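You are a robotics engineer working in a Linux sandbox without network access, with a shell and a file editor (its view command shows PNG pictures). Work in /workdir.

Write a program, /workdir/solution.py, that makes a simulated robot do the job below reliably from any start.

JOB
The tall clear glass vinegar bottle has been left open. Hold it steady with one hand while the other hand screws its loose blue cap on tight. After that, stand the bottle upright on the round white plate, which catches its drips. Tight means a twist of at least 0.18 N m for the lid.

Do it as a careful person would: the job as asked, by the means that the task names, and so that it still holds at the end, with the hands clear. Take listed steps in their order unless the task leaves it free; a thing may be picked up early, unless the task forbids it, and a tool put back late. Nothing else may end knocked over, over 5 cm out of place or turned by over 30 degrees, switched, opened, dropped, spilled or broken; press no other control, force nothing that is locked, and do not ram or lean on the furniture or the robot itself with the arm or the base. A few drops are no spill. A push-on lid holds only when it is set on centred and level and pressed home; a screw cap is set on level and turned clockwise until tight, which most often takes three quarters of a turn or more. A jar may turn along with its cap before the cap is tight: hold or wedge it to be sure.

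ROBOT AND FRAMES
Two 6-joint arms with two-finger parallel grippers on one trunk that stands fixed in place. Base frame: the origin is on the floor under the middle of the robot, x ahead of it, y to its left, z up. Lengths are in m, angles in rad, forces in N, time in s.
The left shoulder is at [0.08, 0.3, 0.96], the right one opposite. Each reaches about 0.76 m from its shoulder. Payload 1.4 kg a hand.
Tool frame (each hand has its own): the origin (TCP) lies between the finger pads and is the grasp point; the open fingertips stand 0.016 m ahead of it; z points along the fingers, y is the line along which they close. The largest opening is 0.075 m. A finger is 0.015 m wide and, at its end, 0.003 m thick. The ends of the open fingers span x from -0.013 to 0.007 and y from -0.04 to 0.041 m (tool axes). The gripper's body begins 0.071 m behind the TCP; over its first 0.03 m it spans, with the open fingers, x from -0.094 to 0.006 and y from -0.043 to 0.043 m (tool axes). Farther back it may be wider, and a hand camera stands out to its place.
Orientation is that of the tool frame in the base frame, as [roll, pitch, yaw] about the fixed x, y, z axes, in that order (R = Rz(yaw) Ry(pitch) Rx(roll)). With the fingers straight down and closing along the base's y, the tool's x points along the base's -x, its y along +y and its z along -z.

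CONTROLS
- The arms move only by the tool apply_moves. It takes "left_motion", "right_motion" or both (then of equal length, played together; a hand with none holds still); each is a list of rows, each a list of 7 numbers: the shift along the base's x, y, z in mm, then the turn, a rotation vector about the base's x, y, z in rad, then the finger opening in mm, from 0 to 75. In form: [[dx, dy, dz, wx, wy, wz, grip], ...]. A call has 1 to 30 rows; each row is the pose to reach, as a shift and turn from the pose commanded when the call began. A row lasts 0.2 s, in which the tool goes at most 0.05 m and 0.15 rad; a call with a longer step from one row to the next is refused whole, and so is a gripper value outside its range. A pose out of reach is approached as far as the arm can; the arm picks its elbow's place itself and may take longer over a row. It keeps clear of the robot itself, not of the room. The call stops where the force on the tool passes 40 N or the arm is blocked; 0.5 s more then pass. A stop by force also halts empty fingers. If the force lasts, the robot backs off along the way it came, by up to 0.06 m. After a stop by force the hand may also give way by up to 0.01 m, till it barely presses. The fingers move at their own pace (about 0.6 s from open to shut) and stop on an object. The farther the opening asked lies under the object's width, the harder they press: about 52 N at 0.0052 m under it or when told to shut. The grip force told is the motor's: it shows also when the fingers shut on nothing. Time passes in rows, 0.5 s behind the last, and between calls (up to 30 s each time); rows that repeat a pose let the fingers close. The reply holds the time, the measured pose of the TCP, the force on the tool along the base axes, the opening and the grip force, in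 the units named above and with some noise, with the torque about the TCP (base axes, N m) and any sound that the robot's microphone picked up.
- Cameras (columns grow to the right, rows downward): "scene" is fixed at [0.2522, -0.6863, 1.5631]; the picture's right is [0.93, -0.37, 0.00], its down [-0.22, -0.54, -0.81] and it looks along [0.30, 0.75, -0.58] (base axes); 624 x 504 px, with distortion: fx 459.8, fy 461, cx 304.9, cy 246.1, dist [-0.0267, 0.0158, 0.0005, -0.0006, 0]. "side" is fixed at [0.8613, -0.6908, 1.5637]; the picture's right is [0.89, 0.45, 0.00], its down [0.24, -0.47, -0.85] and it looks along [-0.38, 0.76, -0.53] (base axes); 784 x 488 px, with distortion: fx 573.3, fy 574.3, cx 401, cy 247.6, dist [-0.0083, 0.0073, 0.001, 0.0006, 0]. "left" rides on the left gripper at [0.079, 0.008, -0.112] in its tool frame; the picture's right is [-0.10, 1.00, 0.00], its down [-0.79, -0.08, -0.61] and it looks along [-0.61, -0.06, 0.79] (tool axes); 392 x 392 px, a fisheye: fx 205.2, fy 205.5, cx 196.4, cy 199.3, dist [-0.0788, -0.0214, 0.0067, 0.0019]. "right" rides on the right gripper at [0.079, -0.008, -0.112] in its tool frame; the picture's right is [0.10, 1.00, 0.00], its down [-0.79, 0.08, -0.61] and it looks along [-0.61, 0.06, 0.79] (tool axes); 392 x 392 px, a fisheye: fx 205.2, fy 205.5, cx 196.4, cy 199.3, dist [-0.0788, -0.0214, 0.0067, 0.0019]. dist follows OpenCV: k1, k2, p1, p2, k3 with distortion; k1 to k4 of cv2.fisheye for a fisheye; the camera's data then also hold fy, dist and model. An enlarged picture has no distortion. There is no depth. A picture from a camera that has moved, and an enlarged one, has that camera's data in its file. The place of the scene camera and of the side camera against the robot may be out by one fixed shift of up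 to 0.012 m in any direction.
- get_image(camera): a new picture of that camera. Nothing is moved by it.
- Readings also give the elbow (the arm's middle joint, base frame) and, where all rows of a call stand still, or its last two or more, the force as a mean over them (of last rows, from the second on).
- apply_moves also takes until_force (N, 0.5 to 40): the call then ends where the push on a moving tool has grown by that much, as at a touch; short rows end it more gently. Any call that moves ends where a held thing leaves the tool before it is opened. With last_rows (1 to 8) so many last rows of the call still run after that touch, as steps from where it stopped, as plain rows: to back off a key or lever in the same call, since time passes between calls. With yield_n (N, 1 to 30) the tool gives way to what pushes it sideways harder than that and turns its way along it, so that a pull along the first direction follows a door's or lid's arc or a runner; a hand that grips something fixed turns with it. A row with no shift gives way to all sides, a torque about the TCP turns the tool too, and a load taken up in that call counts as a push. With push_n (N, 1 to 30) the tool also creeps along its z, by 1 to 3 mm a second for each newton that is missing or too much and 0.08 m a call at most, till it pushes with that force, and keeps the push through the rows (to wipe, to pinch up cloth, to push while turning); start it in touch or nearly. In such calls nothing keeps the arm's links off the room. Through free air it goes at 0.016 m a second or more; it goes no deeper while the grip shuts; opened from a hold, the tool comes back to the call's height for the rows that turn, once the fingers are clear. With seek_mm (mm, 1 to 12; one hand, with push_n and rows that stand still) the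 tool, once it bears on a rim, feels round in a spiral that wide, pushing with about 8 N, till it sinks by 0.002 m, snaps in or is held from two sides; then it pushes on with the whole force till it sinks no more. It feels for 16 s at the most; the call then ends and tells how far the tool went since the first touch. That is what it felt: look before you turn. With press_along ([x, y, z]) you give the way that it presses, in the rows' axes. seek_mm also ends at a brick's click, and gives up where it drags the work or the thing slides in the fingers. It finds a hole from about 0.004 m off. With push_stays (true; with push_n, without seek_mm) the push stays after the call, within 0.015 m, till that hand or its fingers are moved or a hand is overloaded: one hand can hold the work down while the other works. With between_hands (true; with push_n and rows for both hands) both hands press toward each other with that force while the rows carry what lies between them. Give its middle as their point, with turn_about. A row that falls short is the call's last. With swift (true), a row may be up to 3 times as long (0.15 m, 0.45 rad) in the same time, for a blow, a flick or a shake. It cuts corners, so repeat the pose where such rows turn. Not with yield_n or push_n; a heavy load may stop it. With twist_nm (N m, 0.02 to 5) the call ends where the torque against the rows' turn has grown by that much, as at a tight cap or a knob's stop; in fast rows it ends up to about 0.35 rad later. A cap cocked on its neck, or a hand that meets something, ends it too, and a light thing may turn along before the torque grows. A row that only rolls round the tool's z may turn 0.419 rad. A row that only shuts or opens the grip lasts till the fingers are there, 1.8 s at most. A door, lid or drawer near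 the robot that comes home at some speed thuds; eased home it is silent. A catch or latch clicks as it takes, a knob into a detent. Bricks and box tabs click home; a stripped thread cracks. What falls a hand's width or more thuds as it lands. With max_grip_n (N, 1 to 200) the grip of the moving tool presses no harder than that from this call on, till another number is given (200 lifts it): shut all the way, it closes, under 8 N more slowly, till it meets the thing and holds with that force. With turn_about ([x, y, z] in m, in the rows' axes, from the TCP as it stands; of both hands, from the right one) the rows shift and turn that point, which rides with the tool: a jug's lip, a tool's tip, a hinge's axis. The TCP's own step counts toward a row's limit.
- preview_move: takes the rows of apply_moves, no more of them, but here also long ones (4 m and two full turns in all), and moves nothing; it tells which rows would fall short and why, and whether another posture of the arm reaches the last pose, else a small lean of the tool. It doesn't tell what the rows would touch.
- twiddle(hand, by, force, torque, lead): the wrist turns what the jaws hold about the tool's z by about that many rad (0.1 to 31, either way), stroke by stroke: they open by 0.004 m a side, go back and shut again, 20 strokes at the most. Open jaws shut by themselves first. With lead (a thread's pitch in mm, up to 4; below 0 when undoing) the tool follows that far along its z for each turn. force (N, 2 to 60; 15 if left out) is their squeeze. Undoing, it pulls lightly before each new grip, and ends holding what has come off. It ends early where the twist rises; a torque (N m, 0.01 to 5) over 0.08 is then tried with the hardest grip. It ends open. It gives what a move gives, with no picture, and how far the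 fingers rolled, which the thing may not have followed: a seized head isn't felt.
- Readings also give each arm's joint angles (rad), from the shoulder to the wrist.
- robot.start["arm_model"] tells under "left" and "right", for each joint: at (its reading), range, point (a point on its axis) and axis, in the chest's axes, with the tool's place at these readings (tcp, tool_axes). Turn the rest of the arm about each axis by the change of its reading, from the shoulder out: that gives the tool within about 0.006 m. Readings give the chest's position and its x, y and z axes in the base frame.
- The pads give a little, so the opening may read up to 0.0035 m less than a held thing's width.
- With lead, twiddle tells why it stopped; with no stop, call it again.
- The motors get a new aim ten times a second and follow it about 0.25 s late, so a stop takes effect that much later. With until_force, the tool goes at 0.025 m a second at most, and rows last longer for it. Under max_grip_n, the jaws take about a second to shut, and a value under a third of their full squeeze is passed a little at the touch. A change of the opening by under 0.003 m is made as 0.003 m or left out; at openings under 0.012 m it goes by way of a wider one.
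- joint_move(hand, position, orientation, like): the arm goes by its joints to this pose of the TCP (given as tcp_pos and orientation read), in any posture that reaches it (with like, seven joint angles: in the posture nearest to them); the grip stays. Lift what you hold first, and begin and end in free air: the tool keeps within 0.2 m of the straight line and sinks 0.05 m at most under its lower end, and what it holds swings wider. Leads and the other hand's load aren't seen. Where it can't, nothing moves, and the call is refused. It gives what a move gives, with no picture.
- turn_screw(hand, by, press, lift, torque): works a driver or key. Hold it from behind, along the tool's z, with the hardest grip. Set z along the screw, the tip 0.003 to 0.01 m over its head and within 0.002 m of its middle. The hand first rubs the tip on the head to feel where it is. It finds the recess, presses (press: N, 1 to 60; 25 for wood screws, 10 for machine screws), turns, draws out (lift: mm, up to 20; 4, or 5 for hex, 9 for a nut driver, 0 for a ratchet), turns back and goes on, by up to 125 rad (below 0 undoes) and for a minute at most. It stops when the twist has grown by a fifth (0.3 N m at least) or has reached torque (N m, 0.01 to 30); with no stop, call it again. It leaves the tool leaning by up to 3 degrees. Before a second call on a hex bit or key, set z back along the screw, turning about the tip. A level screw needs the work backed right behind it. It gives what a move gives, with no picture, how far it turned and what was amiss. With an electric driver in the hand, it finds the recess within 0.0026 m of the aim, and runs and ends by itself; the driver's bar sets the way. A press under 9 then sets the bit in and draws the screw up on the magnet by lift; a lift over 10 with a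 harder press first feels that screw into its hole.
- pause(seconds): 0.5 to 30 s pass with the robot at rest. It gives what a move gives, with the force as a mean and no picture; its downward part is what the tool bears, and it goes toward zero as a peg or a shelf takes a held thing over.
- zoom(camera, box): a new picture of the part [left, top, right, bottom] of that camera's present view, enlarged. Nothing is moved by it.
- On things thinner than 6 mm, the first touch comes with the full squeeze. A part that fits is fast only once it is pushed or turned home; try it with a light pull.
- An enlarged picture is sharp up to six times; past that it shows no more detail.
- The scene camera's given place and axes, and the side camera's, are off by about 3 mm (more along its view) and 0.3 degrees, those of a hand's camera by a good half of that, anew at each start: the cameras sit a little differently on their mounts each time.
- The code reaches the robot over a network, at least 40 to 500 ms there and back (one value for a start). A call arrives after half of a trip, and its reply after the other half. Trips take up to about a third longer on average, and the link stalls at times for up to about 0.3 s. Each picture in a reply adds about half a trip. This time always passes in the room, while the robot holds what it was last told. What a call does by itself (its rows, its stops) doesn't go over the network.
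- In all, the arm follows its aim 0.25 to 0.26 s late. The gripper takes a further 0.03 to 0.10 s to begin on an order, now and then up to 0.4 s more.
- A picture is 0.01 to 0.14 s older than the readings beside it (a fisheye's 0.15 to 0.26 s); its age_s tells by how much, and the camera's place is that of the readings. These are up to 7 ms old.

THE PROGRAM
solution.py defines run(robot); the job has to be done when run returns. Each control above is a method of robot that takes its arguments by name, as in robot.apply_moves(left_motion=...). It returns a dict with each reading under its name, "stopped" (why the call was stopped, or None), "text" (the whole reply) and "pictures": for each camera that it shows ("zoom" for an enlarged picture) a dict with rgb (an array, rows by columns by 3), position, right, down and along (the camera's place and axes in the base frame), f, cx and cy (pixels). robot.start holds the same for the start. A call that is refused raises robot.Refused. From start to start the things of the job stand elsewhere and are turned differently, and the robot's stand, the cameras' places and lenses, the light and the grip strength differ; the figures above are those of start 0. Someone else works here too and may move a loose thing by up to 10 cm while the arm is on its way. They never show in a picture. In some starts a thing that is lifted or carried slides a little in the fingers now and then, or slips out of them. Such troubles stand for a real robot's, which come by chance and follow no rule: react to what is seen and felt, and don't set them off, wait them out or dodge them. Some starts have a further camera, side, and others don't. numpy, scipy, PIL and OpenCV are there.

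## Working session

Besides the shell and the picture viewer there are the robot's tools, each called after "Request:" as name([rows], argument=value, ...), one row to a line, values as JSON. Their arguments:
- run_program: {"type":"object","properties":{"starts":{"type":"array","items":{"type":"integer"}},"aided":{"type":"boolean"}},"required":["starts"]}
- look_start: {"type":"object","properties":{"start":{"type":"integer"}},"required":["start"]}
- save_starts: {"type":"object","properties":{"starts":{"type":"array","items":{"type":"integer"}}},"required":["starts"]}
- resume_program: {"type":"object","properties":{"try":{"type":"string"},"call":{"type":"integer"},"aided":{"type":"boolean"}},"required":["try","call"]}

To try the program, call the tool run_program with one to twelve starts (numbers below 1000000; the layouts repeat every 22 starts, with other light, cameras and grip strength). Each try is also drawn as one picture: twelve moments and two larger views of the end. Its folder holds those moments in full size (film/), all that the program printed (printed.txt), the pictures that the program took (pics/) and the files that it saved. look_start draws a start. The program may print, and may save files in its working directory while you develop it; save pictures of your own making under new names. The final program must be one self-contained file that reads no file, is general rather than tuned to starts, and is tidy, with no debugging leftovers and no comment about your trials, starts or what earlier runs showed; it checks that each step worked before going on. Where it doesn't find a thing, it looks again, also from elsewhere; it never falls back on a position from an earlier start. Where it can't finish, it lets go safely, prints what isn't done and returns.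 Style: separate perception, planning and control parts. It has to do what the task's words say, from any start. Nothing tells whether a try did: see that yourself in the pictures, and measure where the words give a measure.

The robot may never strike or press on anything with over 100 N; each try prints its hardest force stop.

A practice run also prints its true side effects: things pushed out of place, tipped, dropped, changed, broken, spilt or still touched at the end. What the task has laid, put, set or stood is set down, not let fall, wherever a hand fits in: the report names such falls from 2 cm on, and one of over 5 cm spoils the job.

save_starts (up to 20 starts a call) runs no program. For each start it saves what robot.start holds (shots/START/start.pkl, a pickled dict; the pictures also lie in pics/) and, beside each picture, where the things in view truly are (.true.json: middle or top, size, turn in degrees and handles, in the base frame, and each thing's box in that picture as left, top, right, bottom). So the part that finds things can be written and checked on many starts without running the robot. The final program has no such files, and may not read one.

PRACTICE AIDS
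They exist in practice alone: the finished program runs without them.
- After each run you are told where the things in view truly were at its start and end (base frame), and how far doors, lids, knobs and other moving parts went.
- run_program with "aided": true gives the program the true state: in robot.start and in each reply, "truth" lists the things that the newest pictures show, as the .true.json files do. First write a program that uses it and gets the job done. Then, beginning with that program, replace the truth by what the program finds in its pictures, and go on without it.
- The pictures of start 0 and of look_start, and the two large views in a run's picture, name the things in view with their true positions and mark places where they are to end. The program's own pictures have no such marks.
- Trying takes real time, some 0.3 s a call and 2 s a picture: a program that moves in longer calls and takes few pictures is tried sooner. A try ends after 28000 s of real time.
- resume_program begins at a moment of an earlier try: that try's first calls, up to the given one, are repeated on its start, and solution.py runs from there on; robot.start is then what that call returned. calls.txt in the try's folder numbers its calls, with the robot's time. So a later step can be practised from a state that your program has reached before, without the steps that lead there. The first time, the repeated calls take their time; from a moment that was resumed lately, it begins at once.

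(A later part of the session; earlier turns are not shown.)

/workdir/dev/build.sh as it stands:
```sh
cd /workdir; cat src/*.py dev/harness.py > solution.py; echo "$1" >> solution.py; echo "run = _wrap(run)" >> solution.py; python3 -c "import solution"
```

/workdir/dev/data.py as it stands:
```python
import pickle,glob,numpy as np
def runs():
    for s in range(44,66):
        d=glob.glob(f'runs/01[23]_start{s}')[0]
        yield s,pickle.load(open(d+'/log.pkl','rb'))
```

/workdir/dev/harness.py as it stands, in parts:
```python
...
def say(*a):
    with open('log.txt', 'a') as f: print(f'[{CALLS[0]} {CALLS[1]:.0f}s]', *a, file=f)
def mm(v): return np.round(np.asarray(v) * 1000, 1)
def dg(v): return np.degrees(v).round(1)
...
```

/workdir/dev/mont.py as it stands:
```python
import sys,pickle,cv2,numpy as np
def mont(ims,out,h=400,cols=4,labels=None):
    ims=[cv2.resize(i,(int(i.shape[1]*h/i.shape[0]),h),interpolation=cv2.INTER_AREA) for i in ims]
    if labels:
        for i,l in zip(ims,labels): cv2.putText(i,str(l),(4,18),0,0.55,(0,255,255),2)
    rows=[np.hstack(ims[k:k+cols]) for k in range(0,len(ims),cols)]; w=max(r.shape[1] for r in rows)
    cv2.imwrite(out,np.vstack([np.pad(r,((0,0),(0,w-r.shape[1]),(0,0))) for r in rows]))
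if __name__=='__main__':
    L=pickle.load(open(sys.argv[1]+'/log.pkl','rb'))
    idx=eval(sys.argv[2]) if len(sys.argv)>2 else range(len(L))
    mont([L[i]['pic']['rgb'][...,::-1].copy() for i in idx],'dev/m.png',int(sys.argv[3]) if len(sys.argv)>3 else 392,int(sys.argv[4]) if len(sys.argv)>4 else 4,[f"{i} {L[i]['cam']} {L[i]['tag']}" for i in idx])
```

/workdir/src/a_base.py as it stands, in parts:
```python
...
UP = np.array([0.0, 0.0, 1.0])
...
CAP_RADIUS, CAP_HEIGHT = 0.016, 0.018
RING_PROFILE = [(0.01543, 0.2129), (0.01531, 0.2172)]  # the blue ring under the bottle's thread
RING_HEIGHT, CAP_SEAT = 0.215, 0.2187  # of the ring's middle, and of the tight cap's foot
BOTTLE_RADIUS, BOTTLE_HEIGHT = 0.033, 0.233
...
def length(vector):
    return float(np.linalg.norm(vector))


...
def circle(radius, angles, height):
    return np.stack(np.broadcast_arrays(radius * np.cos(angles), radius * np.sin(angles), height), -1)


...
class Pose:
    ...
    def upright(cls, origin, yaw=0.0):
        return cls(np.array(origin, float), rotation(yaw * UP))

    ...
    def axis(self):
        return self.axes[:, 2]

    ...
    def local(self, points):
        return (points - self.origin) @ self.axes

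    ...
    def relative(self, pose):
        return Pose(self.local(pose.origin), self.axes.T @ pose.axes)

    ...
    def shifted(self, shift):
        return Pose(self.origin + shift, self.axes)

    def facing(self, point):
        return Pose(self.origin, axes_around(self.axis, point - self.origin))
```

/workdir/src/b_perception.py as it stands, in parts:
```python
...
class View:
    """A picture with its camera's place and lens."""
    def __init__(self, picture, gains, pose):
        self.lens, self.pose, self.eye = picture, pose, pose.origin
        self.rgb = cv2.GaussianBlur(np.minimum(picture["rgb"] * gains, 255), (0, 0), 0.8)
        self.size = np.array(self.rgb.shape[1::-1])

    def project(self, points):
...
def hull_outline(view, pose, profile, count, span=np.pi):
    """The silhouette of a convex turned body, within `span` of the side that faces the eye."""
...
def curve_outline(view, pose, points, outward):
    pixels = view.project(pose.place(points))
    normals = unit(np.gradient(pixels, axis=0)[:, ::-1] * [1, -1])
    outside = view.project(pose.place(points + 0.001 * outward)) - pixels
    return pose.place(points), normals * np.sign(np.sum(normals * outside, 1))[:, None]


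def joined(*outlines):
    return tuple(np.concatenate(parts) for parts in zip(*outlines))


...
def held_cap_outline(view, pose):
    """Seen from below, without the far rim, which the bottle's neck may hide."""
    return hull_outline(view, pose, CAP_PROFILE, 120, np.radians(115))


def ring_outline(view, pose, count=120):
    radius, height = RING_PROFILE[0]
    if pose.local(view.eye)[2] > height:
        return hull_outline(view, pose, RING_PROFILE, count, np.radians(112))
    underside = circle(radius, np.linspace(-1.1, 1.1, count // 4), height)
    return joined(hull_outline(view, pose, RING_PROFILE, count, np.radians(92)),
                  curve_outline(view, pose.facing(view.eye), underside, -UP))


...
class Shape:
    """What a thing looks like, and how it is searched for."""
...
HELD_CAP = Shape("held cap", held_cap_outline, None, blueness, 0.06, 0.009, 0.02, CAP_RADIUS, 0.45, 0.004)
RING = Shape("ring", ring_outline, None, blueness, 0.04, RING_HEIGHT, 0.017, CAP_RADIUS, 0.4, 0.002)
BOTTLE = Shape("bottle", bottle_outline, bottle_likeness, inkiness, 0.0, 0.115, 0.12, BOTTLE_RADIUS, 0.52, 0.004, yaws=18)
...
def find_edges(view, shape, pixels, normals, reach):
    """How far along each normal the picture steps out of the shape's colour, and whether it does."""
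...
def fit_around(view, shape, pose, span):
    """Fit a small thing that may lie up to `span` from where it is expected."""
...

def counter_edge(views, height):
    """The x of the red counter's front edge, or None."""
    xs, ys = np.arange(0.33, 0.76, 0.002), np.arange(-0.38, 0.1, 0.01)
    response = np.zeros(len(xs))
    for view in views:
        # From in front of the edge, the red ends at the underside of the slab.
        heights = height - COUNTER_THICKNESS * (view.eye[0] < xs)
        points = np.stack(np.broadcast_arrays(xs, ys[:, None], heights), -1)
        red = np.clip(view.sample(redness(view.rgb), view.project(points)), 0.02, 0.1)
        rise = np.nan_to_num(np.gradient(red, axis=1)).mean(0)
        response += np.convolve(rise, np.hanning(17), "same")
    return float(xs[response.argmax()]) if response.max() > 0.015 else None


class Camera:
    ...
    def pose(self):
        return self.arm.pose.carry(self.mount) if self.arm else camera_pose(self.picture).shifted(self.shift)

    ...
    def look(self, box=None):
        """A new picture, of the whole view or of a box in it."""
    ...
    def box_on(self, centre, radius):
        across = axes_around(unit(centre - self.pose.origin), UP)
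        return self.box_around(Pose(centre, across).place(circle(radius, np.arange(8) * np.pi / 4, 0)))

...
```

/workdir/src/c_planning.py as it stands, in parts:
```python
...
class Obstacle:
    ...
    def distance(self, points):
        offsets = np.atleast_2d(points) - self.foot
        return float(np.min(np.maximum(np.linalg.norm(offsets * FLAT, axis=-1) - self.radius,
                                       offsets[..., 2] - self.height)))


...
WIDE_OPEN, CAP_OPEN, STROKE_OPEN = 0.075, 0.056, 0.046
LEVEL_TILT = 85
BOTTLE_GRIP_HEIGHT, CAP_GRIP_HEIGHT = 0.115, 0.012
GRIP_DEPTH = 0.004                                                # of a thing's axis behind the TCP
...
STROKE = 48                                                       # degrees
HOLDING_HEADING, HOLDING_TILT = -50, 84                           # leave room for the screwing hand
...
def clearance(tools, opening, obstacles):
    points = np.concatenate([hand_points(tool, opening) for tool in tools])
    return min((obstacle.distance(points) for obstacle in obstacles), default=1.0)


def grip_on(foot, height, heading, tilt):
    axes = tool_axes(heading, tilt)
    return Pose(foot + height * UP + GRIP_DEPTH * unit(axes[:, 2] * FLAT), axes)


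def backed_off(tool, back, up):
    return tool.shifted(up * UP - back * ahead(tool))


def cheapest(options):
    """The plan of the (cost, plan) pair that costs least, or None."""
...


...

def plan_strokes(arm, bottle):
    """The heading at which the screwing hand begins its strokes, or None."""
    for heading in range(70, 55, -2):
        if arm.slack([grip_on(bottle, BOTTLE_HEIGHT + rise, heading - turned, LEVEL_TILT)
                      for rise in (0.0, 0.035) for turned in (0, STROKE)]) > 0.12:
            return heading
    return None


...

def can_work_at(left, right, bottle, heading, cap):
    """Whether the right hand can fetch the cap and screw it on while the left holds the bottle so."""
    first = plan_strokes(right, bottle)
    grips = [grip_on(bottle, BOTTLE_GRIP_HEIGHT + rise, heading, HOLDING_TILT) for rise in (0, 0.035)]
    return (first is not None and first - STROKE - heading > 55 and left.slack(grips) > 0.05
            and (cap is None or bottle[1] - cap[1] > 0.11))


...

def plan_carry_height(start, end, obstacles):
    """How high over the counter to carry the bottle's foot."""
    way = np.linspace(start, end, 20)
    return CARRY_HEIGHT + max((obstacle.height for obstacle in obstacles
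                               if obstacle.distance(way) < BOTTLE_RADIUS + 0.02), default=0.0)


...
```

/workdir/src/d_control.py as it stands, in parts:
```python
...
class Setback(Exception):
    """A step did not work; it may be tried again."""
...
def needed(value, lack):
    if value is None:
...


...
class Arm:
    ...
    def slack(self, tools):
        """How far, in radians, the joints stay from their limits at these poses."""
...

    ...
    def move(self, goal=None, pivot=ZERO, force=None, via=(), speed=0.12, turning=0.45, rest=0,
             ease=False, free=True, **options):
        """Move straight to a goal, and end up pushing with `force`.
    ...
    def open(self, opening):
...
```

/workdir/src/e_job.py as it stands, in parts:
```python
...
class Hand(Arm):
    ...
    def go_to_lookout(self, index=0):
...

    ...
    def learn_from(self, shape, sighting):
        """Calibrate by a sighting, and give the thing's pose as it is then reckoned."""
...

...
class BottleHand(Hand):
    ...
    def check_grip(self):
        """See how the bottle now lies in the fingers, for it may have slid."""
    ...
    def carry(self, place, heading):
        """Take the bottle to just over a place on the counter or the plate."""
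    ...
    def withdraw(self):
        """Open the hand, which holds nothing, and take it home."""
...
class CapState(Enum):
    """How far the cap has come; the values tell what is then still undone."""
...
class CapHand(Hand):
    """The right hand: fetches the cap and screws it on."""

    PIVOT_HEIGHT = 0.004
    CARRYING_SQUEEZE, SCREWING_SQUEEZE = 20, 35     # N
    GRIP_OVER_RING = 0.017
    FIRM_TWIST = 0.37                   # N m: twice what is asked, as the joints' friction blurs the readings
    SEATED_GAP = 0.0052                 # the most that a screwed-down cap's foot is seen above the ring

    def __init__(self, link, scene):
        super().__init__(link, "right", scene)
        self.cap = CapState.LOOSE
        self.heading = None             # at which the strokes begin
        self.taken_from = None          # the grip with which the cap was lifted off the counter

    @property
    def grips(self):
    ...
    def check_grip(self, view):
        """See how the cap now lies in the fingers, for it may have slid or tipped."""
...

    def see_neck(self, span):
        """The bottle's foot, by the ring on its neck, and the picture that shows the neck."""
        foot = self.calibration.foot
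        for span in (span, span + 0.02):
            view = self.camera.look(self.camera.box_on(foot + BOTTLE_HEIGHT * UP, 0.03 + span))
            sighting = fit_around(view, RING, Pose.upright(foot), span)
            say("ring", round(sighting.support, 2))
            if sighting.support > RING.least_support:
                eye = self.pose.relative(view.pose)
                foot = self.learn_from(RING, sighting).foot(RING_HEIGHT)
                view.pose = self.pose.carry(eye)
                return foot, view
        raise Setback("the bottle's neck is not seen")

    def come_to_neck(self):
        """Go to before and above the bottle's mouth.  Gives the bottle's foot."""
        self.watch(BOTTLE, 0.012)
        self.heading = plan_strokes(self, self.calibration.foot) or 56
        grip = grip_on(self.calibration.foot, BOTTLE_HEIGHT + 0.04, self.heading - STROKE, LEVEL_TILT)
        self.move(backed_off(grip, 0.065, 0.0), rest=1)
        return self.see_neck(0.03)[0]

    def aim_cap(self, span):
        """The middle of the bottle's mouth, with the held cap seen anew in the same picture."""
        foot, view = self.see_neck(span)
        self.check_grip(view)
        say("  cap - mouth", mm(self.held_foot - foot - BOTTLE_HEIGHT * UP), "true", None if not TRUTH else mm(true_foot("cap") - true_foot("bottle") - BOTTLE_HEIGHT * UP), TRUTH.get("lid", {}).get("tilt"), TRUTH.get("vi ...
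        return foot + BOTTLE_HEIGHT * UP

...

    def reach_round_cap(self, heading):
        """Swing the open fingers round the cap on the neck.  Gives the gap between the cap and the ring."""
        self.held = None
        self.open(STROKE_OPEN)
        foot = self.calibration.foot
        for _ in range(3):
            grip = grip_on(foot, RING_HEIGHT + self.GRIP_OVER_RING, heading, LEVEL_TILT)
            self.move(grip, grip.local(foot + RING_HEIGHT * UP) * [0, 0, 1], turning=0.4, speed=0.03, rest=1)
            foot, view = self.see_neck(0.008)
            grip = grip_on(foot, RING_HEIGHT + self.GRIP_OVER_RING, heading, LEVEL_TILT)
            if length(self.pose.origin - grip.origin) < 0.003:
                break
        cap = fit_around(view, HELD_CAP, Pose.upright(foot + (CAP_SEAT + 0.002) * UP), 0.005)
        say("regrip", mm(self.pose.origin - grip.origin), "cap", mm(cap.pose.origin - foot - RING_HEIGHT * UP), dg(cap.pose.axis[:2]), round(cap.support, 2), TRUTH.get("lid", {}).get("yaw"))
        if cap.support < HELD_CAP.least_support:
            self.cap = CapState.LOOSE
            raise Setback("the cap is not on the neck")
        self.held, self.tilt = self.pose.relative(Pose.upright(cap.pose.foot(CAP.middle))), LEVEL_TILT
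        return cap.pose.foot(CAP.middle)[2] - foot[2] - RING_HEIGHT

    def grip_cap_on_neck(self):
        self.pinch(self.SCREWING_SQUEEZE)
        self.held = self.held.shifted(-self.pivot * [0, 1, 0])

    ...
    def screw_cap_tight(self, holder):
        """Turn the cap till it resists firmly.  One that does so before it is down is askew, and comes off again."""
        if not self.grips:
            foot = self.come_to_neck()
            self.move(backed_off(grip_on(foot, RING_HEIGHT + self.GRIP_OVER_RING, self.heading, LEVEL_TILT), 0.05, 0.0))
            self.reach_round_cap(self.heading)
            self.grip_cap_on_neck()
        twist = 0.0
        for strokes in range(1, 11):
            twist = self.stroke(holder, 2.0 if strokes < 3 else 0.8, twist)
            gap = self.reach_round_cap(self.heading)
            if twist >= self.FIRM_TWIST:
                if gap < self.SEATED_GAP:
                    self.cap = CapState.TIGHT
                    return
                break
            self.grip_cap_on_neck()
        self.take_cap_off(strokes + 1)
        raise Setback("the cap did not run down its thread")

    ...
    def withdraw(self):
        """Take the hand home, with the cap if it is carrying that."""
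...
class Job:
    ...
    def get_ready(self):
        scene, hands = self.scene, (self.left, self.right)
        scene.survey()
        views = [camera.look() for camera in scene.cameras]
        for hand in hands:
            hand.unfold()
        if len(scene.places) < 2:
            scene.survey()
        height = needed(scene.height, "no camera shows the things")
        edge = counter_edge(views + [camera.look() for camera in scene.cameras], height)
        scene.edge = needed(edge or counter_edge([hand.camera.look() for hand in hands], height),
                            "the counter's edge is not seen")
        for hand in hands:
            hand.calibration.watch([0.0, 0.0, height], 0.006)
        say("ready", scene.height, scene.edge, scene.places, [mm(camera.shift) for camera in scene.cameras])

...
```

```bash
cd /workdir && for s in 2 4 10 17; do echo == $s; cut -c1-200 runs/019_start$s/log.txt | grep -v "learn misfit\|ring \|in hand \[\|pinch\|find " | head -70; done
```

```text
== 2
[20 13s] ready 0.9103652679030446 0.5300000000000002 {'plate': array([0.6352, 0.1427, 0.9104]), 'bottle': array([ 0.5771, -0.1003,  0.9104]), 'cap': array([ 0.6433, -0.2213,  0.9104])} [array([1.2, 1.
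[29 18s] steep 16.0 46.0 [ 0.5869 -0.28    0.9103] bias [ 6.9 -4.8 -0. ]
[54 49s] clasp -50.0 84.0 0.0642 60.3 tilt 83.84310719442577 -0.6584976040017523 bias [ 2.3 -8.8  0. ]
[66 67s]   cap - mouth [3.5 5.3 8.3] true [4. 5. 8.] 1 0
[69 70s]   cap - mouth [1.1 0.3 3.4] true [1. 0. 3.] 1 0
[72 72s]   cap - mouth [-0.6 -0.2  1.9] true [0. 0. 2.] 1 0
[75 75s]   cap - mouth [ -0.3  -0.5 -12.1] true [  0.  -1. -11.] 0 0
[81 82s] stroke 48 [0.   0.12 0.08 0.05 0.06 0.1  0.  ] 0.04 0.04 0.0304
[84 87s] regrip [-0.5  0.8  0.6] cap [-0.2 -0.4  5.6] [-0.3  0.2] 0.88 -72.0
[91 97s] stroke 48 [0.   0.09 0.09 0.04 0.08 0.04 0.13] 0.14 -0.12 0.0298
[94 102s] regrip [-0.1  1.1 -0. ] cap [-0.2 -0.3  5. ] [ 0.1 -0.1] 0.85 -119.0
[101 112s] stroke 48 [0.   0.07 0.08 0.06 0.06 0.12 0.07] 0.12 -0.02 0.0298
[104 117s] regrip [0.2 0.4 0.8] cap [-0.1 -0.1  4.6] [-0.1  0.2] 0.88 -167.0
[111 127s] stroke 48 [0.   0.07 0.11 0.04 0.07 0.11 0.06] 0.08 -0.04 0.0298
[114 131s] regrip [-0.9  0.6 -0.4] cap [-0.1  0.   4.1] [-0.  -0.5] 0.87 146.0
[121 141s] stroke 48 [0.   0.04 0.06 0.06 0.08 0.07 0.05] 0.08 -0.02 0.0298
[124 146s] regrip [-0.2  1.  -0.2] cap [-0.1 -0.4  3.3] [-0.5  0.6] 0.87 98.0
[134 158s] stroke 37 [0.   0.12 0.21 0.18 0.26 0.28 0.32 0.32 0.3  0.73] 0.77 -0.69 0.0295
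[137 162s] regrip [0.1 0.8 1.4] cap [-0.  -0.2  3.9] [-0.3  1.2] 0.88 65.0
[141 170s] aligned [-0.4 -8.4  0. ] True
[142 170s] plate [0.6347 0.1347 0.912 ] [ -60.7 -247.1   -0.8]
[144 174s] carry [ 0.7 -0.9 -4.9] 4.0 lead [ 0.5 -2.  52.6] [-3.2 -8.2 57.2] 9.1
[146 176s] carry [ 1.2 -0.4 -3.3] 4.3 lead [ 0.3 -2.2 54.4] [-3.4 -8.4 59. ] 9.5
[148 181s] carry [1.  1.6 5.7] 4.4 lead [ 2.8 -0.  33.4] [ 1.2 -5.9 37.4] 7.0
[150 183s] carry [ 0.5  0.4 -0.9] 4.0 lead [ 1.9 -2.  36.4] [ 0.2 -7.9 40.4] 7.3
[153 183s] aligned [ 0.3 -7.3  0. ] True
[154 183s] plate [0.6354 0.1354 0.912 ] [-0.3  0.1 33.1]
[157 188s] down [ 1.1  0.2 -2.7]
[163 197s] final bottle [3.6 0.1 0. ]
== 4
[23 14s] ready 0.9108686052438197 0.5340000000000003 {'cap': array([ 0.6463, -0.221 ,  0.9109]), 'bottle': array([ 0.6207, -0.0774,  0.9109]), 'plate': array([0.6354, 0.2198, 0.9109])} [array([-3.5, -
[32 20s] steep 16.0 46.0 [ 0.574  -0.28    0.9116] bias [-10.   -1.9   0. ]
[58 52s] clasp -50.0 84.0 0.0631 52.7 tilt 84.01543678848448 -1.5394179513493924 bias [-1.9 -9.8  0. ]
[70 72s]   cap - mouth [ 1.5  3.3 18.5] true [ 2.  4. 19.] 1 0
[73 75s]   cap - mouth [1.  0.1 3.7] true [2. 1. 4.] 1 0
[75 76s]   cap - mouth [ 0.  -0.1  4.3] true [1. 0. 4.] 1 0
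[78 79s]   cap - mouth [ -0.    0.3 -11.4] true [  1.   0. -11.] 0 0
[84 88s] stroke 48 [0.   0.08 0.03 0.04 0.06 0.04 0.05] 0.11 0.01 0.0301
[87 92s] regrip [-0.6 -0.3  0. ] cap [-0.1  0.2  6. ] [0.4 0.2] 0.85 -73.0
[94 103s] stroke 48 [0.   0.12 0.08 0.04 0.06 0.02 0.03] 0.08 0.02 0.0301
[97 107s] regrip [-1.   0.5 -0.1] cap [-0.1  0.   5.2] [-0. -0.] 0.86 -121.0
[104 118s] stroke 48 [0.   0.08 0.15 0.1  0.02 0.08 0.14] 0.12 -0.15 0.0301
[107 123s] regrip [ 0.4  1.1 -0.3] cap [-0.1  0.1  4.8] [-0.4  0.5] 0.86 -169.0
[114 133s] stroke 48 [0.   0.06 0.1  0.07 0.   0.03 0.05] 0.1 0.0 0.0301
[117 138s] regrip [-0.4  0.4  1.1] cap [-0.   0.3  4.5] [-0.2 -0.6] 0.87 143.0
[124 148s] stroke 48 [0.   0.04 0.06 0.02 0.02 0.12 0.01] 0.04 0.03 0.03
[127 153s] regrip [0.2 0.6 1.2] cap [-0.   0.1  4.1] [-0.8  0.2] 0.88 97.0
[137 166s] stroke 37 [0.   0.1  0.18 0.22 0.26 0.28 0.33 0.34 0.34 0.73] 0.78 -0.68 0.0298
[140 170s] regrip [0.8 1.  0.8] cap [-0.1 -0.   4. ] [-0.   1.1] 0.81 65.0
[144 178s] aligned [-6.5 -6.6  0. ] True
[146 178s] plate [0.6311 0.2106 0.9156] [ -18.2 -298.5   -0.9]
[148 182s] carry [ 1.6  0.4 -6.5] 4.0 lead [-2.  -2.4 53.9] [ -8.7 -14.1  68.8] 10.9
[150 184s] carry [ 1.5 -0.5 -4.1] 4.3 lead [-2.6 -2.  56. ] [ -9.5 -13.7  70.9] 11.0
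[152 190s] carry [ 0.4  0.6 -2.2] 4.6 lead [ 2.3  0.9 39.3] [ 0.1 -9.8 51.7] 8.2
[155 190s] aligned [-6.5 -6.6  0. ] False
[159 190s] plate [0.631  0.2107 0.9156] [-0.1  1.2 31.6]
[162 196s] down [ 0.8  0.  -4.3]
[168 203s] final bottle [-2.1  1.7  0. ]
== 10
[26 27s] ready 0.906316053817365 0.46200000000000013 {'bottle': array([0.5316, 0.0776, 0.9063]), 'plate': array([0.5633, 0.2826, 0.9063]), 'cap': array([ 0.5781, -0.1313,  0.9063])} [array([6.6, 4.2, 
[35 38s] steep 16.0 46.0 [ 0.516  -0.28    0.9079] bias [4. 4. 0.]
[61 80s] clasp -50.0 84.0 0.0642 52.2 tilt 83.70973321452512 -0.11903909831080739 bias [ 6.6 -1.1 -0. ]
[74 106s]   cap - mouth [-1.4  3.4 14.2] true [-1.  4. 14.] 1 0
[77 110s]   cap - mouth [0.3 0.4 2.8] true [0. 0. 2.] 1 0
[80 115s]   cap - mouth [ -0.    0.  -11.3] true [  0.   0. -12.] 0 0
[86 125s] stroke 48 [0.   0.09 0.04 0.06 0.02 0.05 0.1 ] 0.1 -0.09 0.031
[89 131s] regrip [-0.2  1.1  1.3] cap [-0.   0.1  5.8] [0.1 0.4] 0.87 -72.0
[96 144s] stroke 48 [0.   0.03 0.06 0.06 0.04 0.08 0.09] 0.13 -0.05 0.0304
[99 150s] regrip [-0.2 -0.2  0.4] cap [-0.1 -0.   5.3] [0.4 0.1] 0.87 -120.0
[106 163s] stroke 48 [0.   0.05 0.11 0.08 0.05 0.08 0.06] 0.14 0.02 0.0307
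[109 168s] regrip [0.1 0.5 0. ] cap [-0.1 -0.   4.7] [0.2 0.5] 0.9 -167.0
[116 182s] stroke 48 [0.   0.09 0.05 0.06 0.04 0.06 0.11] 0.13 -0.08 0.0306
[119 187s] regrip [-0.8  0.8  0.2] cap [-0.   0.2  4.4] [ 0.2 -0.2] 0.86 146.0
[126 201s] stroke 48 [0.   0.12 0.1  0.06 0.12 0.04 0.05] 0.13 0.03 0.0304
[129 206s] regrip [-0.9 -0.5  1.5] cap [ 0.  -0.1  4. ] [-0.4  0.6] 0.87 100.0
[138 222s] stroke 39 [0.   0.09 0.14 0.28 0.29 0.35 0.36 0.36 0.72] 0.78 -0.66 0.0306
[141 227s] regrip [ 0.7 -0.9  0.6] cap [0.  0.  4.1] [-0.   1.2] 0.9 64.0
[146 238s] aligned [ 6.6 -1.1 -0. ] False
[147 238s] plate [0.5709 0.2819 0.9067] [ -33.1 -202.    -0.6]
[149 244s] carry [1.3 2.  1.6] 4.0 lead [ 2.2 -4.2 36.4] [ 4.7 -4.4 44. ] 8.2
[151 250s] carry [-0.9  1.  -3.2] 3.9 lead [ 4.3  0.5 38. ] [ 6.7  1.3 45.4] 8.6
[154 250s] aligned [ 6.6 -1.1 -0. ] False
[156 250s] plate [0.5708 0.2819 0.9067] [-0.9  1.8 31.5]
[159 258s] down [ 0.2  0.2 -0.9]
[165 267s] final bottle [ 6.  -3.9  0. ]
== 17
[20 13s] ready 0.9134900121680295 0.5320000000000003 {'plate': array([0.6296, 0.2475, 0.9135]), 'cap': array([ 0.6461, -0.1821,  0.9135]), 'bottle': array([0.7376, 0.0025, 0.9135])} [array([ 1.7, -3.2
[29 19s] steep 16.0 46.0 [ 0.5705 -0.28    0.9135] bias [-11.5  -0.1   0. ]
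[53 48s] clasp -26.0 93.0 0.0648 55.5 tilt 92.97620487650032 1.4459862354264033 bias [ 4.  -5.4  0. ]
[53 48s] work spot [ 0.599  -0.035   0.9163] [ 0.7429 -0.0029  0.9163]
[55 52s] carry [ 1.  0. -4.] 4.0 lead [-0.6 -0.5 58.5] [-2.9 -0.1 42.9] 5.4
[57 56s] carry [ 0.5 -0.7 -0.8] 4.2 lead [ 0.8 -3.4 46.8] [-0.6 -3.1 32.3] 4.0
[61 59s] down [-0.8 -1.4 -1. ]
[68 66s] clasp -50 84 0.0648 56.7 tilt 83.96743757015669 1.1848381709771871 bias [ 4.  -5.4  0. ]
[80 85s]   cap - mouth [-0.9  1.  17.9] true [-1.  2. 18.] 1 0
[83 88s]   cap - mouth [0.8 0.9 1.7] true [1. 2. 2.] 0 0
[86 91s]   cap - mouth [-0.1 -0.2  4.5] true [1. 0. 4.] 1 0
[89 94s]   cap - mouth [ -0.1   0.  -11.8] true [ -1.  -1. -11.] 0 0
[95 101s] stroke 48 [0.   0.1  0.07 0.05 0.06 0.06 0.02] 0.1 0.07 0.03
[100 107s] regrip [ 1.9 -1.8  1. ] cap [-0.2 -0.2  5.4] [ 0.5 -0.1] 0.88 -72.0
[107 118s] stroke 48 [0.   0.08 0.09 0.05 0.06 0.08 0.04] 0.04 -0.05 0.03
[110 122s] regrip [-1.5 -2.4 -0.2] cap [-0.2 -0.4  4.7] [ 0.5 -0.5] 0.88 -121.0
[117 133s] stroke 48 [0.   0.08 0.08 0.08 0.06 0.08 0.03] 0.12 0.06 0.0302
[122 139s] regrip [-0.3 -2.3  0.3] cap [-0.2 -0.5  4.1] [0.8 0.3] 0.87 -169.0
[129 149s] stroke 48 [0.   0.05 0.02 0.02 0.06 0.02 0.06] 0.12 0.0 0.0302
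[132 154s] regrip [-1.2 -1.4  0.9] cap [-0.1 -0.2  3.9] [ 0.8 -0.6] 0.85 143.0
[139 164s] stroke 48 [0.   0.02 0.04 0.06 0.02 0.05 0.02] 0.08 0.03 0.0302
[142 169s] regrip [-1.9 -0.1 -0.8] cap [-0.   0.   3.6] [ 0.5 -0.2] 0.87 95.0
[151 181s] stroke 34 [0.   0.12 0.17 0.26 0.3  0.31 0.31 0.3  0.57] 0.67 -0.48 0.03
[159 188s] regrip [ 0.2  0.7 19.3] cap [-0.  -0.1  4.1] [0.3 0.8] 0.88 64.0
[164 196s] aligned [ 4.1 -3.9  0. ] True
[165 196s] plate [0.6336 0.2434 0.9163] [ -36.1 -279.8   -1.5]
[167 200s] carry [ 3.  -1.1 -1.9] 4.2 lead [ 1.7 -1.9 48.4] [-1.9 -0.5 34.1] 3.9
[169 206s] carry [ 0.7 -0.2  3.6] 4.3 lead [ 4.2  2.  30.3] [ 0.8  0.9 18.8] 1.9
[172 206s] aligned [ 4.9 -1.1  0. ] True
[173 206s] plate [0.6345 0.2463 0.9163] [-0.5 -2.2 38. ]
[176 211s] down [ 2.9  0.2 -5.8]
[182 218s] final bottle [-5.9 -5.7  0. ]
```

```bash
cd /workdir && grep -n "" runs/019_start17/log.txt | cut -c1-220 | sed -n '/151 181s/,/164 196s/p'; python3 - <<'E'
import sys; sys.path.insert(0,'dev')
from load import *
L=pickle.load(open('runs/019_start17/log.pkl','rb'))
for l in L:
    if l['cam']=='right' and l['n']>=120:
        t=l['truth'].get('vinegar bottle',{})
        print(l['n'], np.round(l['joints'],3), np.round(l['pic']['position'],4), np.round(l['pose'][0],4), l['pic'].get('age_s'), t.get('centre'), t.get('tilt'))
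E
sed -n 140,163p runs/019_start17/calls.txt
```

```text
94:[151 181s] stroke 34 [0.   0.12 0.17 0.26 0.3  0.31 0.31 0.3  0.57] 0.67 -0.48 0.03
95:[154 185s] ring 0.44
96:[154 185s]    learn misfit [ 0.2  2.6 -1.5] [0.8 3.6] offsets [-0.1  0.5 -0.1  3.2 -0.1  2.3] foot [ 0.5811 -0.0343  0.9134]
97:[156 186s] ring 0.4
98:[157 186s] ring 0.69
99:[157 186s]    learn misfit [-0.5  5.4 16.8] [2.  4.8] offsets [-0.2  0.6  0.   3.  -0.   2.4] foot [ 0.5815 -0.0339  0.9139]
100:[159 188s] ring 0.64
101:[159 188s]    learn misfit [-0.7  4.7 -3.2] [0.8 2.8] offsets [-0.2  0.5  0.   2.9 -0.   2.3] foot [ 0.5813 -0.0338  0.914 ]
102:[159 188s] regrip [ 0.2  0.7 19.3] cap [-0.  -0.1  4.1] [0.3 0.8] 0.88 64.0
103:[163 196s] find scene cap NONE
104:[164 196s] find side cap [ 0.591  -0.0293  1.1331] lean [0.  0.2] q 0.69 off [-2.6  1.7  2.4] err [4.  0.7 4.1]
120 [ 0.244  0.538  0.904  0.219  0.981 -0.171] [ 0.5599 -0.1462  1.0892] [ 0.5496 -0.1467  1.0791] 0.227 [0.587, -0.032, 1.027] 1
122 [ 0.248  0.541  0.904  0.218  0.976 -0.17 ] [ 0.5604 -0.1443  1.0878] [ 0.5501 -0.145   1.0775] 0.224 [0.587, -0.032, 1.027] 0
132 [ 0.245  0.547  0.893  0.226  0.983 -0.169] [ 0.561  -0.1449  1.0885] [ 0.5507 -0.1458  1.0781] 0.225 [0.587, -0.032, 1.027] 1
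142 [ 0.249  0.54   0.912  0.21   0.976 -0.167] [ 0.5598 -0.1435  1.0866] [ 0.5495 -0.1445  1.0761] 0.222 [0.587, -0.031, 1.027] 1
154 [ 0.247  0.543  0.903  0.216  0.972 -0.167] [ 0.5609 -0.1447  1.0874] [ 0.5506 -0.1457  1.0768] 0.214 [0.586, -0.03, 1.027] 1
156 [ 0.251  0.546  0.904  0.217  0.971 -0.172] [ 0.561  -0.1425  1.0856] [ 0.5508 -0.1436  1.0753] 0.224 [0.586, -0.03, 1.027] 1
157 [ 0.251  0.546  0.904  0.217  0.971 -0.172] [ 0.561  -0.1424  1.0854] [ 0.5508 -0.1435  1.0751] 0.227 [0.586, -0.03, 1.027] 1
159 [ 0.26   0.564  0.793  0.31   0.964 -0.173] [ 0.5597 -0.1386  1.106 ] [ 0.5501 -0.1398  1.0939] 0.222 [0.586, -0.031, 1.027] 1
140 166.0 s apply_moves
141 169.0 s apply_moves
142 169.1 s zoom
143 172.2 s apply_moves
144 173.4 s apply_moves
145 174.7 s apply_moves
146 175.7 s apply_moves
147 176.7 s apply_moves
148 177.7 s apply_moves
149 178.8 s apply_moves
150 179.8 s apply_moves
151 180.8 s apply_moves
152 182.4 s apply_moves
153 184.8 s apply_moves
154 184.9 s zoom
155 186.2 s apply_moves
156 186.3 s zoom
157 186.5 s zoom
158 188.3 s apply_moves
159 188.4 s zoom
160 190.5 s apply_moves
161 192.5 s apply_moves
162 195.9 s apply_moves
163 196.0 s zoom
```

```bash
cd /workdir && python3 dev/show.py 400 3 019_start17:142f,154f,156f,157f,159f && echo ok
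```

```text
ok
```

View /workdir/dev/m.png

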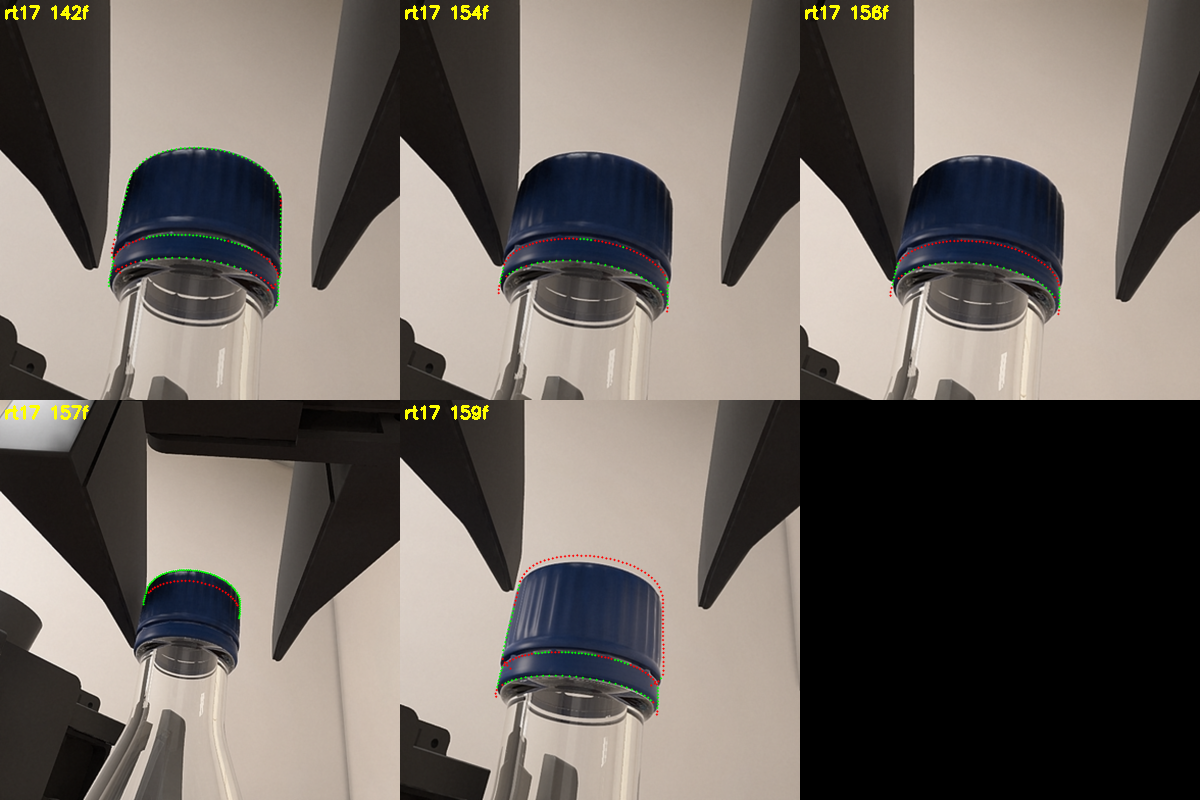

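```bash
cd /workdir && python3 - <<'E'
import re
p='src/b_perception.py'; s=open(p).read()
s=s.replace('''        self.lens, self.pose, self.eye = picture, pose, pose.origin
        self.rgb = cv2.GaussianBlur(np.minimum(picture["rgb"] * gains, 255), (0, 0), 0.8)
        self.size = np.array(self.rgb.shape[1::-1])
''','''        self.lens, self.pose = picture, pose
        self.rgb = cv2.GaussianBlur(np.minimum(picture["rgb"] * gains, 255), (0, 0), 0.8)
        self.size = np.array(self.rgb.shape[1::-1])

    @property
    def eye(self):
        return self.pose.origin
''')
s=s.replace('''def ring_outline(view, pose, count=120):
    radius, height = RING_PROFILE[0]
    if pose.local(view.eye)[2] > height:
        return hull_outline(view, pose, RING_PROFILE, count, np.radians(112))
    underside = circle(radius, np.linspace(-1.1, 1.1, count // 4), height)
    return joined(hull_outline(view, pose, RING_PROFILE, count, np.radians(92)),
                  curve_outline(view, pose.facing(view.eye), underside, -UP))
''','''def capped_neck_outline(view, pose):
    return held_cap_outline(view, pose.shifted(CAP_SEAT * pose.axis))


def ring_underside(view, pose, count):
    radius, height = RING_PROFILE[0]
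    return curve_outline(view, pose.facing(view.eye), circle(radius, np.linspace(-1.1, 1.1, count), height), -UP)


def ring_outline(view, pose, count=120):
    if pose.local(view.eye)[2] > RING_HEIGHT:
        return hull_outline(view, pose, RING_PROFILE, count, np.radians(112))
    return joined(hull_outline(view, pose, RING_PROFILE, count, np.radians(92)), ring_underside(view, pose, count // 4))
''')
s=s.replace('''RING = Shape(''','''CAPPED_NECK = Shape("capped neck", capped_neck_outline, None, blueness, 0.06, CAP_SEAT + 0.009, 0.02, CAP_RADIUS, 0.55, 0.004)
RING = Shape(''')
s=s.replace('''def counter_edge(''','''def cap_rise(view, capped_neck):
    """How far the cap stands above its seat, judged by the ring's lower edge, or None."""
    likely = 0.0015
    points, normals = ring_underside(view, capped_neck.shifted(-likely * capped_neck.axis), 40)
    pixels = view.project(points)
    per_metre = np.sum((view.project(points - 1e-4 * capped_neck.axis) - pixels) * normals, 1) / 1e-4
    offsets, found = find_edges(view, RING, pixels, normals, 0.003 * per_metre.max())
    return likely + float(np.median((offsets / per_metre)[found])) if found.mean() > 0.5 else None


def counter_edge(''')
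open(p,'w').write(s)
E
cat > dev/r3.py <<'E'
from load import *
for d in sorted(glob.glob('/workdir/runs/01[789]_start*')):
    L=pickle.load(open(d+'/log.pkl','rb')); out=[]
    ns=[int(l.split()[0][1:]) for l in open(d+'/log.txt') if 'regrip' in l]
    for l in L:
        if l['n'] in ns and l['cam']=='right':
            v=View(l['pic'],l['gains'],Pose(*l['pose']))
            f=[f for f in l['fits'] if f[0]=='held cap']
            if not f: continue
            o=f[-1][1]+np.random.uniform(-.004,.004,3)
            s=fit_around(v,CAPPED_NECK,Pose.upright(o-CAP_SEAT*UP),0.008); r=cap_rise(v,s.pose)
            out.append(f"{s.support:.2f}/{r and round(r*1000,1)}/{l['truth']['lid']['foot_top_z'][0]-l['truth']['vinegar bottle']['foot_top_z'][0]:.3f}")
    print(d[-12:],' '.join(out))
E
cd dev && python3 r3.py
```

```text
s/017_start1 
s/018_start1 
s/018_start8 
s/019_start1 0.84/2.8/0.221 0.91/2.2/0.220 0.90/1.7/0.220 0.85/1.1/0.219 0.88/0.7/0.219 0.88/0.6/0.219
/019_start10 0.87/2.6/0.221 0.87/2.0/0.220 0.90/1.6/0.220 0.86/0.9/0.219 0.87/0.5/0.219 0.90/0.3/0.219
/019_start17 0.88/2.4/0.221 0.88/1.7/0.220 0.87/1.4/0.220 0.85/0.8/0.219 0.87/0.4/0.219 0.90/-0.1/0.219
s/019_start2 0.88/2.6/0.221 0.85/1.9/0.220 0.87/1.6/0.220 0.88/0.9/0.219 0.88/0.5/0.219 0.90/0.4/0.219
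s/019_start4 0.86/2.6/0.221 0.86/2.0/0.220 0.90/1.6/0.220 0.87/0.8/0.219 0.87/0.6/0.219 0.81/0.4/0.219
```

```bash
cd /workdir && python3 - <<'E'
p='src/e_job.py'; s=open(p).read()
old=s[s.index('    def see_neck(self, span):'):s.index('    def come_to_neck(self):')]
new='''    def see_neck(self, span):
        """The bottle's pose, by the cap on its neck or else by the ring there, and the picture that shows it."""
        shape = CAPPED_NECK if self.cap is CapState.ON_NECK else RING
        foot = self.calibration.foot
        for span in (span, span + 0.02):
            view = self.camera.look(self.camera.box_on(foot + BOTTLE_HEIGHT * UP, 0.03 + span))
            sighting = fit_around(view, shape, Pose.upright(foot), span)
            say(shape.name, round(sighting.support, 2))
            if sighting.support > shape.least_support:
                eye = self.pose.relative(view.pose)
                bottle = self.learn_from(shape, sighting)
                view.pose = self.pose.carry(eye)
                return bottle, view
        if shape is CAPPED_NECK and fit_around(view, RING, Pose.upright(foot), span).support > RING.least_support:
            self.cap = CapState.LOOSE
        raise Setback(f"the bottle's {shape.name} is not seen")

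'''
s=s.replace(old,new)
s=s.replace('''        return self.see_neck(0.03)[0]
''','''        return self.see_neck(0.03)[0].foot(CAP_SEAT)
''')
s=s.replace('''        foot, view = self.see_neck(span)
        self.check_grip(view)
''','''        bottle, view = self.see_neck(span)
        foot = bottle.foot(RING_HEIGHT)
        self.check_grip(view)
''')
old=s[s.index('    def reach_round_cap(self, heading):'):s.index('    def grip_cap_on_neck(self):')]
new='''    def reach_round_cap(self, heading):
        """Swing the open fingers round the cap on the neck.  Gives how far the cap stands above its seat."""
        self.held = None
        self.open(STROKE_OPEN)
        grip = screwing_grip(self.calibration.foot, heading)
        for _ in range(3):
            self.move(grip, -GRIP_DEPTH * UP, turning=0.4, speed=0.03, rest=1)
            bottle, view = self.see_neck(0.008)
            grip = screwing_grip(bottle.foot(CAPPED_NECK.middle), heading)
            if length(self.pose.origin - grip.origin) < 0.003:
                break
        say("regrip", mm(self.pose.origin - grip.origin), cap_rise(view, bottle), dg(bottle.axis[:2]), TRUTH.get("lid", {}).get("yaw"))
        cap = Pose.upright(bottle.foot(CAPPED_NECK.middle) + CAP_SEAT * UP)
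        self.held, self.tilt = self.pose.relative(cap), LEVEL_TILT
        return cap_rise(view, bottle)

'''
s=s.replace(old,new)
s=s.replace('''            foot = self.come_to_neck()
            self.move(backed_off(grip_on(foot, RING_HEIGHT + self.GRIP_OVER_RING, self.heading, LEVEL_TILT), 0.05, 0.0))
''','''            foot = self.come_to_neck()
            self.move(backed_off(screwing_grip(foot, self.heading), 0.05, 0.0))
''')
s=s.replace('''            gap = self.reach_round_cap(self.heading)
            if twist >= self.FIRM_TWIST:
                if gap < self.SEATED_GAP:
''','''            rise = self.reach_round_cap(self.heading)
            if twist >= self.FIRM_TWIST:
                if needed(rise, "the ring under the cap is not seen") < self.SEATED_RISE:
''')
s=s.replace('''    GRIP_OVER_RING = 0.017
''','')
s=s.replace('''    SEATED_GAP = 0.0052                 # the most that a screwed-down cap's foot is seen above the ring
''','''    SEATED_RISE = 0.0015                # the most that a screwed-down cap is seen above its seat
''')
s=s.replace('''            for hand in hands:
                hand.withdraw() if lookout == 0 else hand.go_to_lookout(lookout)
''','''            for hand in hands:
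                if lookout == 0:
                    hand.withdraw()
                else:
                    hand.go_to_lookout(lookout)
''')
open(p,'w').write(s)

p='src/c_planning.py'; s=open(p).read()
s=s.replace('''def plan_strokes(arm, bottle):''','''def screwing_grip(bottle, heading):
    return grip_on(bottle, CAP_SEAT + CAP_GRIP_HEIGHT, heading, LEVEL_TILT)


def plan_strokes(arm, bottle):''')
old=s[s.index('def can_work_at('):s.index('def plan_carry_height')]
new='''def holding_slack(arm, bottle, heading):
    return arm.slack([grip_on(bottle, BOTTLE_GRIP_HEIGHT + rise, heading, HOLDING_TILT) for rise in (0, 0.035)])


def can_work_at(left, right, bottle, heading, cap):
    """Whether the right hand can fetch the cap and screw it on while the left holds the bottle so."""
    first = plan_strokes(right, bottle)
    return (first is not None and first - STROKE - heading > 55 and holding_slack(left, bottle, heading) > 0.15
            and (cap is None or bottle[1] - cap[1] > 0.11))


def plan_work_spot(left, right, bottle, cap, edge, obstacles):
    """A free place for the bottle, near where it stands, at which both hands can work."""
    options = []
    for x in np.arange(max(edge + BOTTLE_RADIUS + 0.02, 0.55), 0.68, 0.015):
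        for y in np.arange(-0.14, 0.12, 0.015):
            spot = np.array([x, y, bottle[2]])
            grip = grip_on(spot, BOTTLE_GRIP_HEIGHT, HOLDING_HEADING, HOLDING_TILT)
            if (all(obstacle.distance(spot) > BOTTLE_RADIUS + 0.02 for obstacle in obstacles)
                    and clearance([grip], WIDE_OPEN, obstacles) > 0.002
                    and can_work_at(left, right, spot, HOLDING_HEADING, cap)):
                cost = (5 * length(spot - bottle) + (70 - plan_strokes(right, spot)) / 8
                        + 0.15 / holding_slack(left, spot, HOLDING_HEADING) + 0.01 / (x - edge - BOTTLE_RADIUS))
                options.append((cost, spot))
    return cheapest(options)


'''
s=s.replace(old,new)
open(p,'w').write(s)
E
grep -n "GRIP_OVER_RING\|SEATED_GAP" src/*.py; sh dev/build.sh
```

```text
(no output)
```

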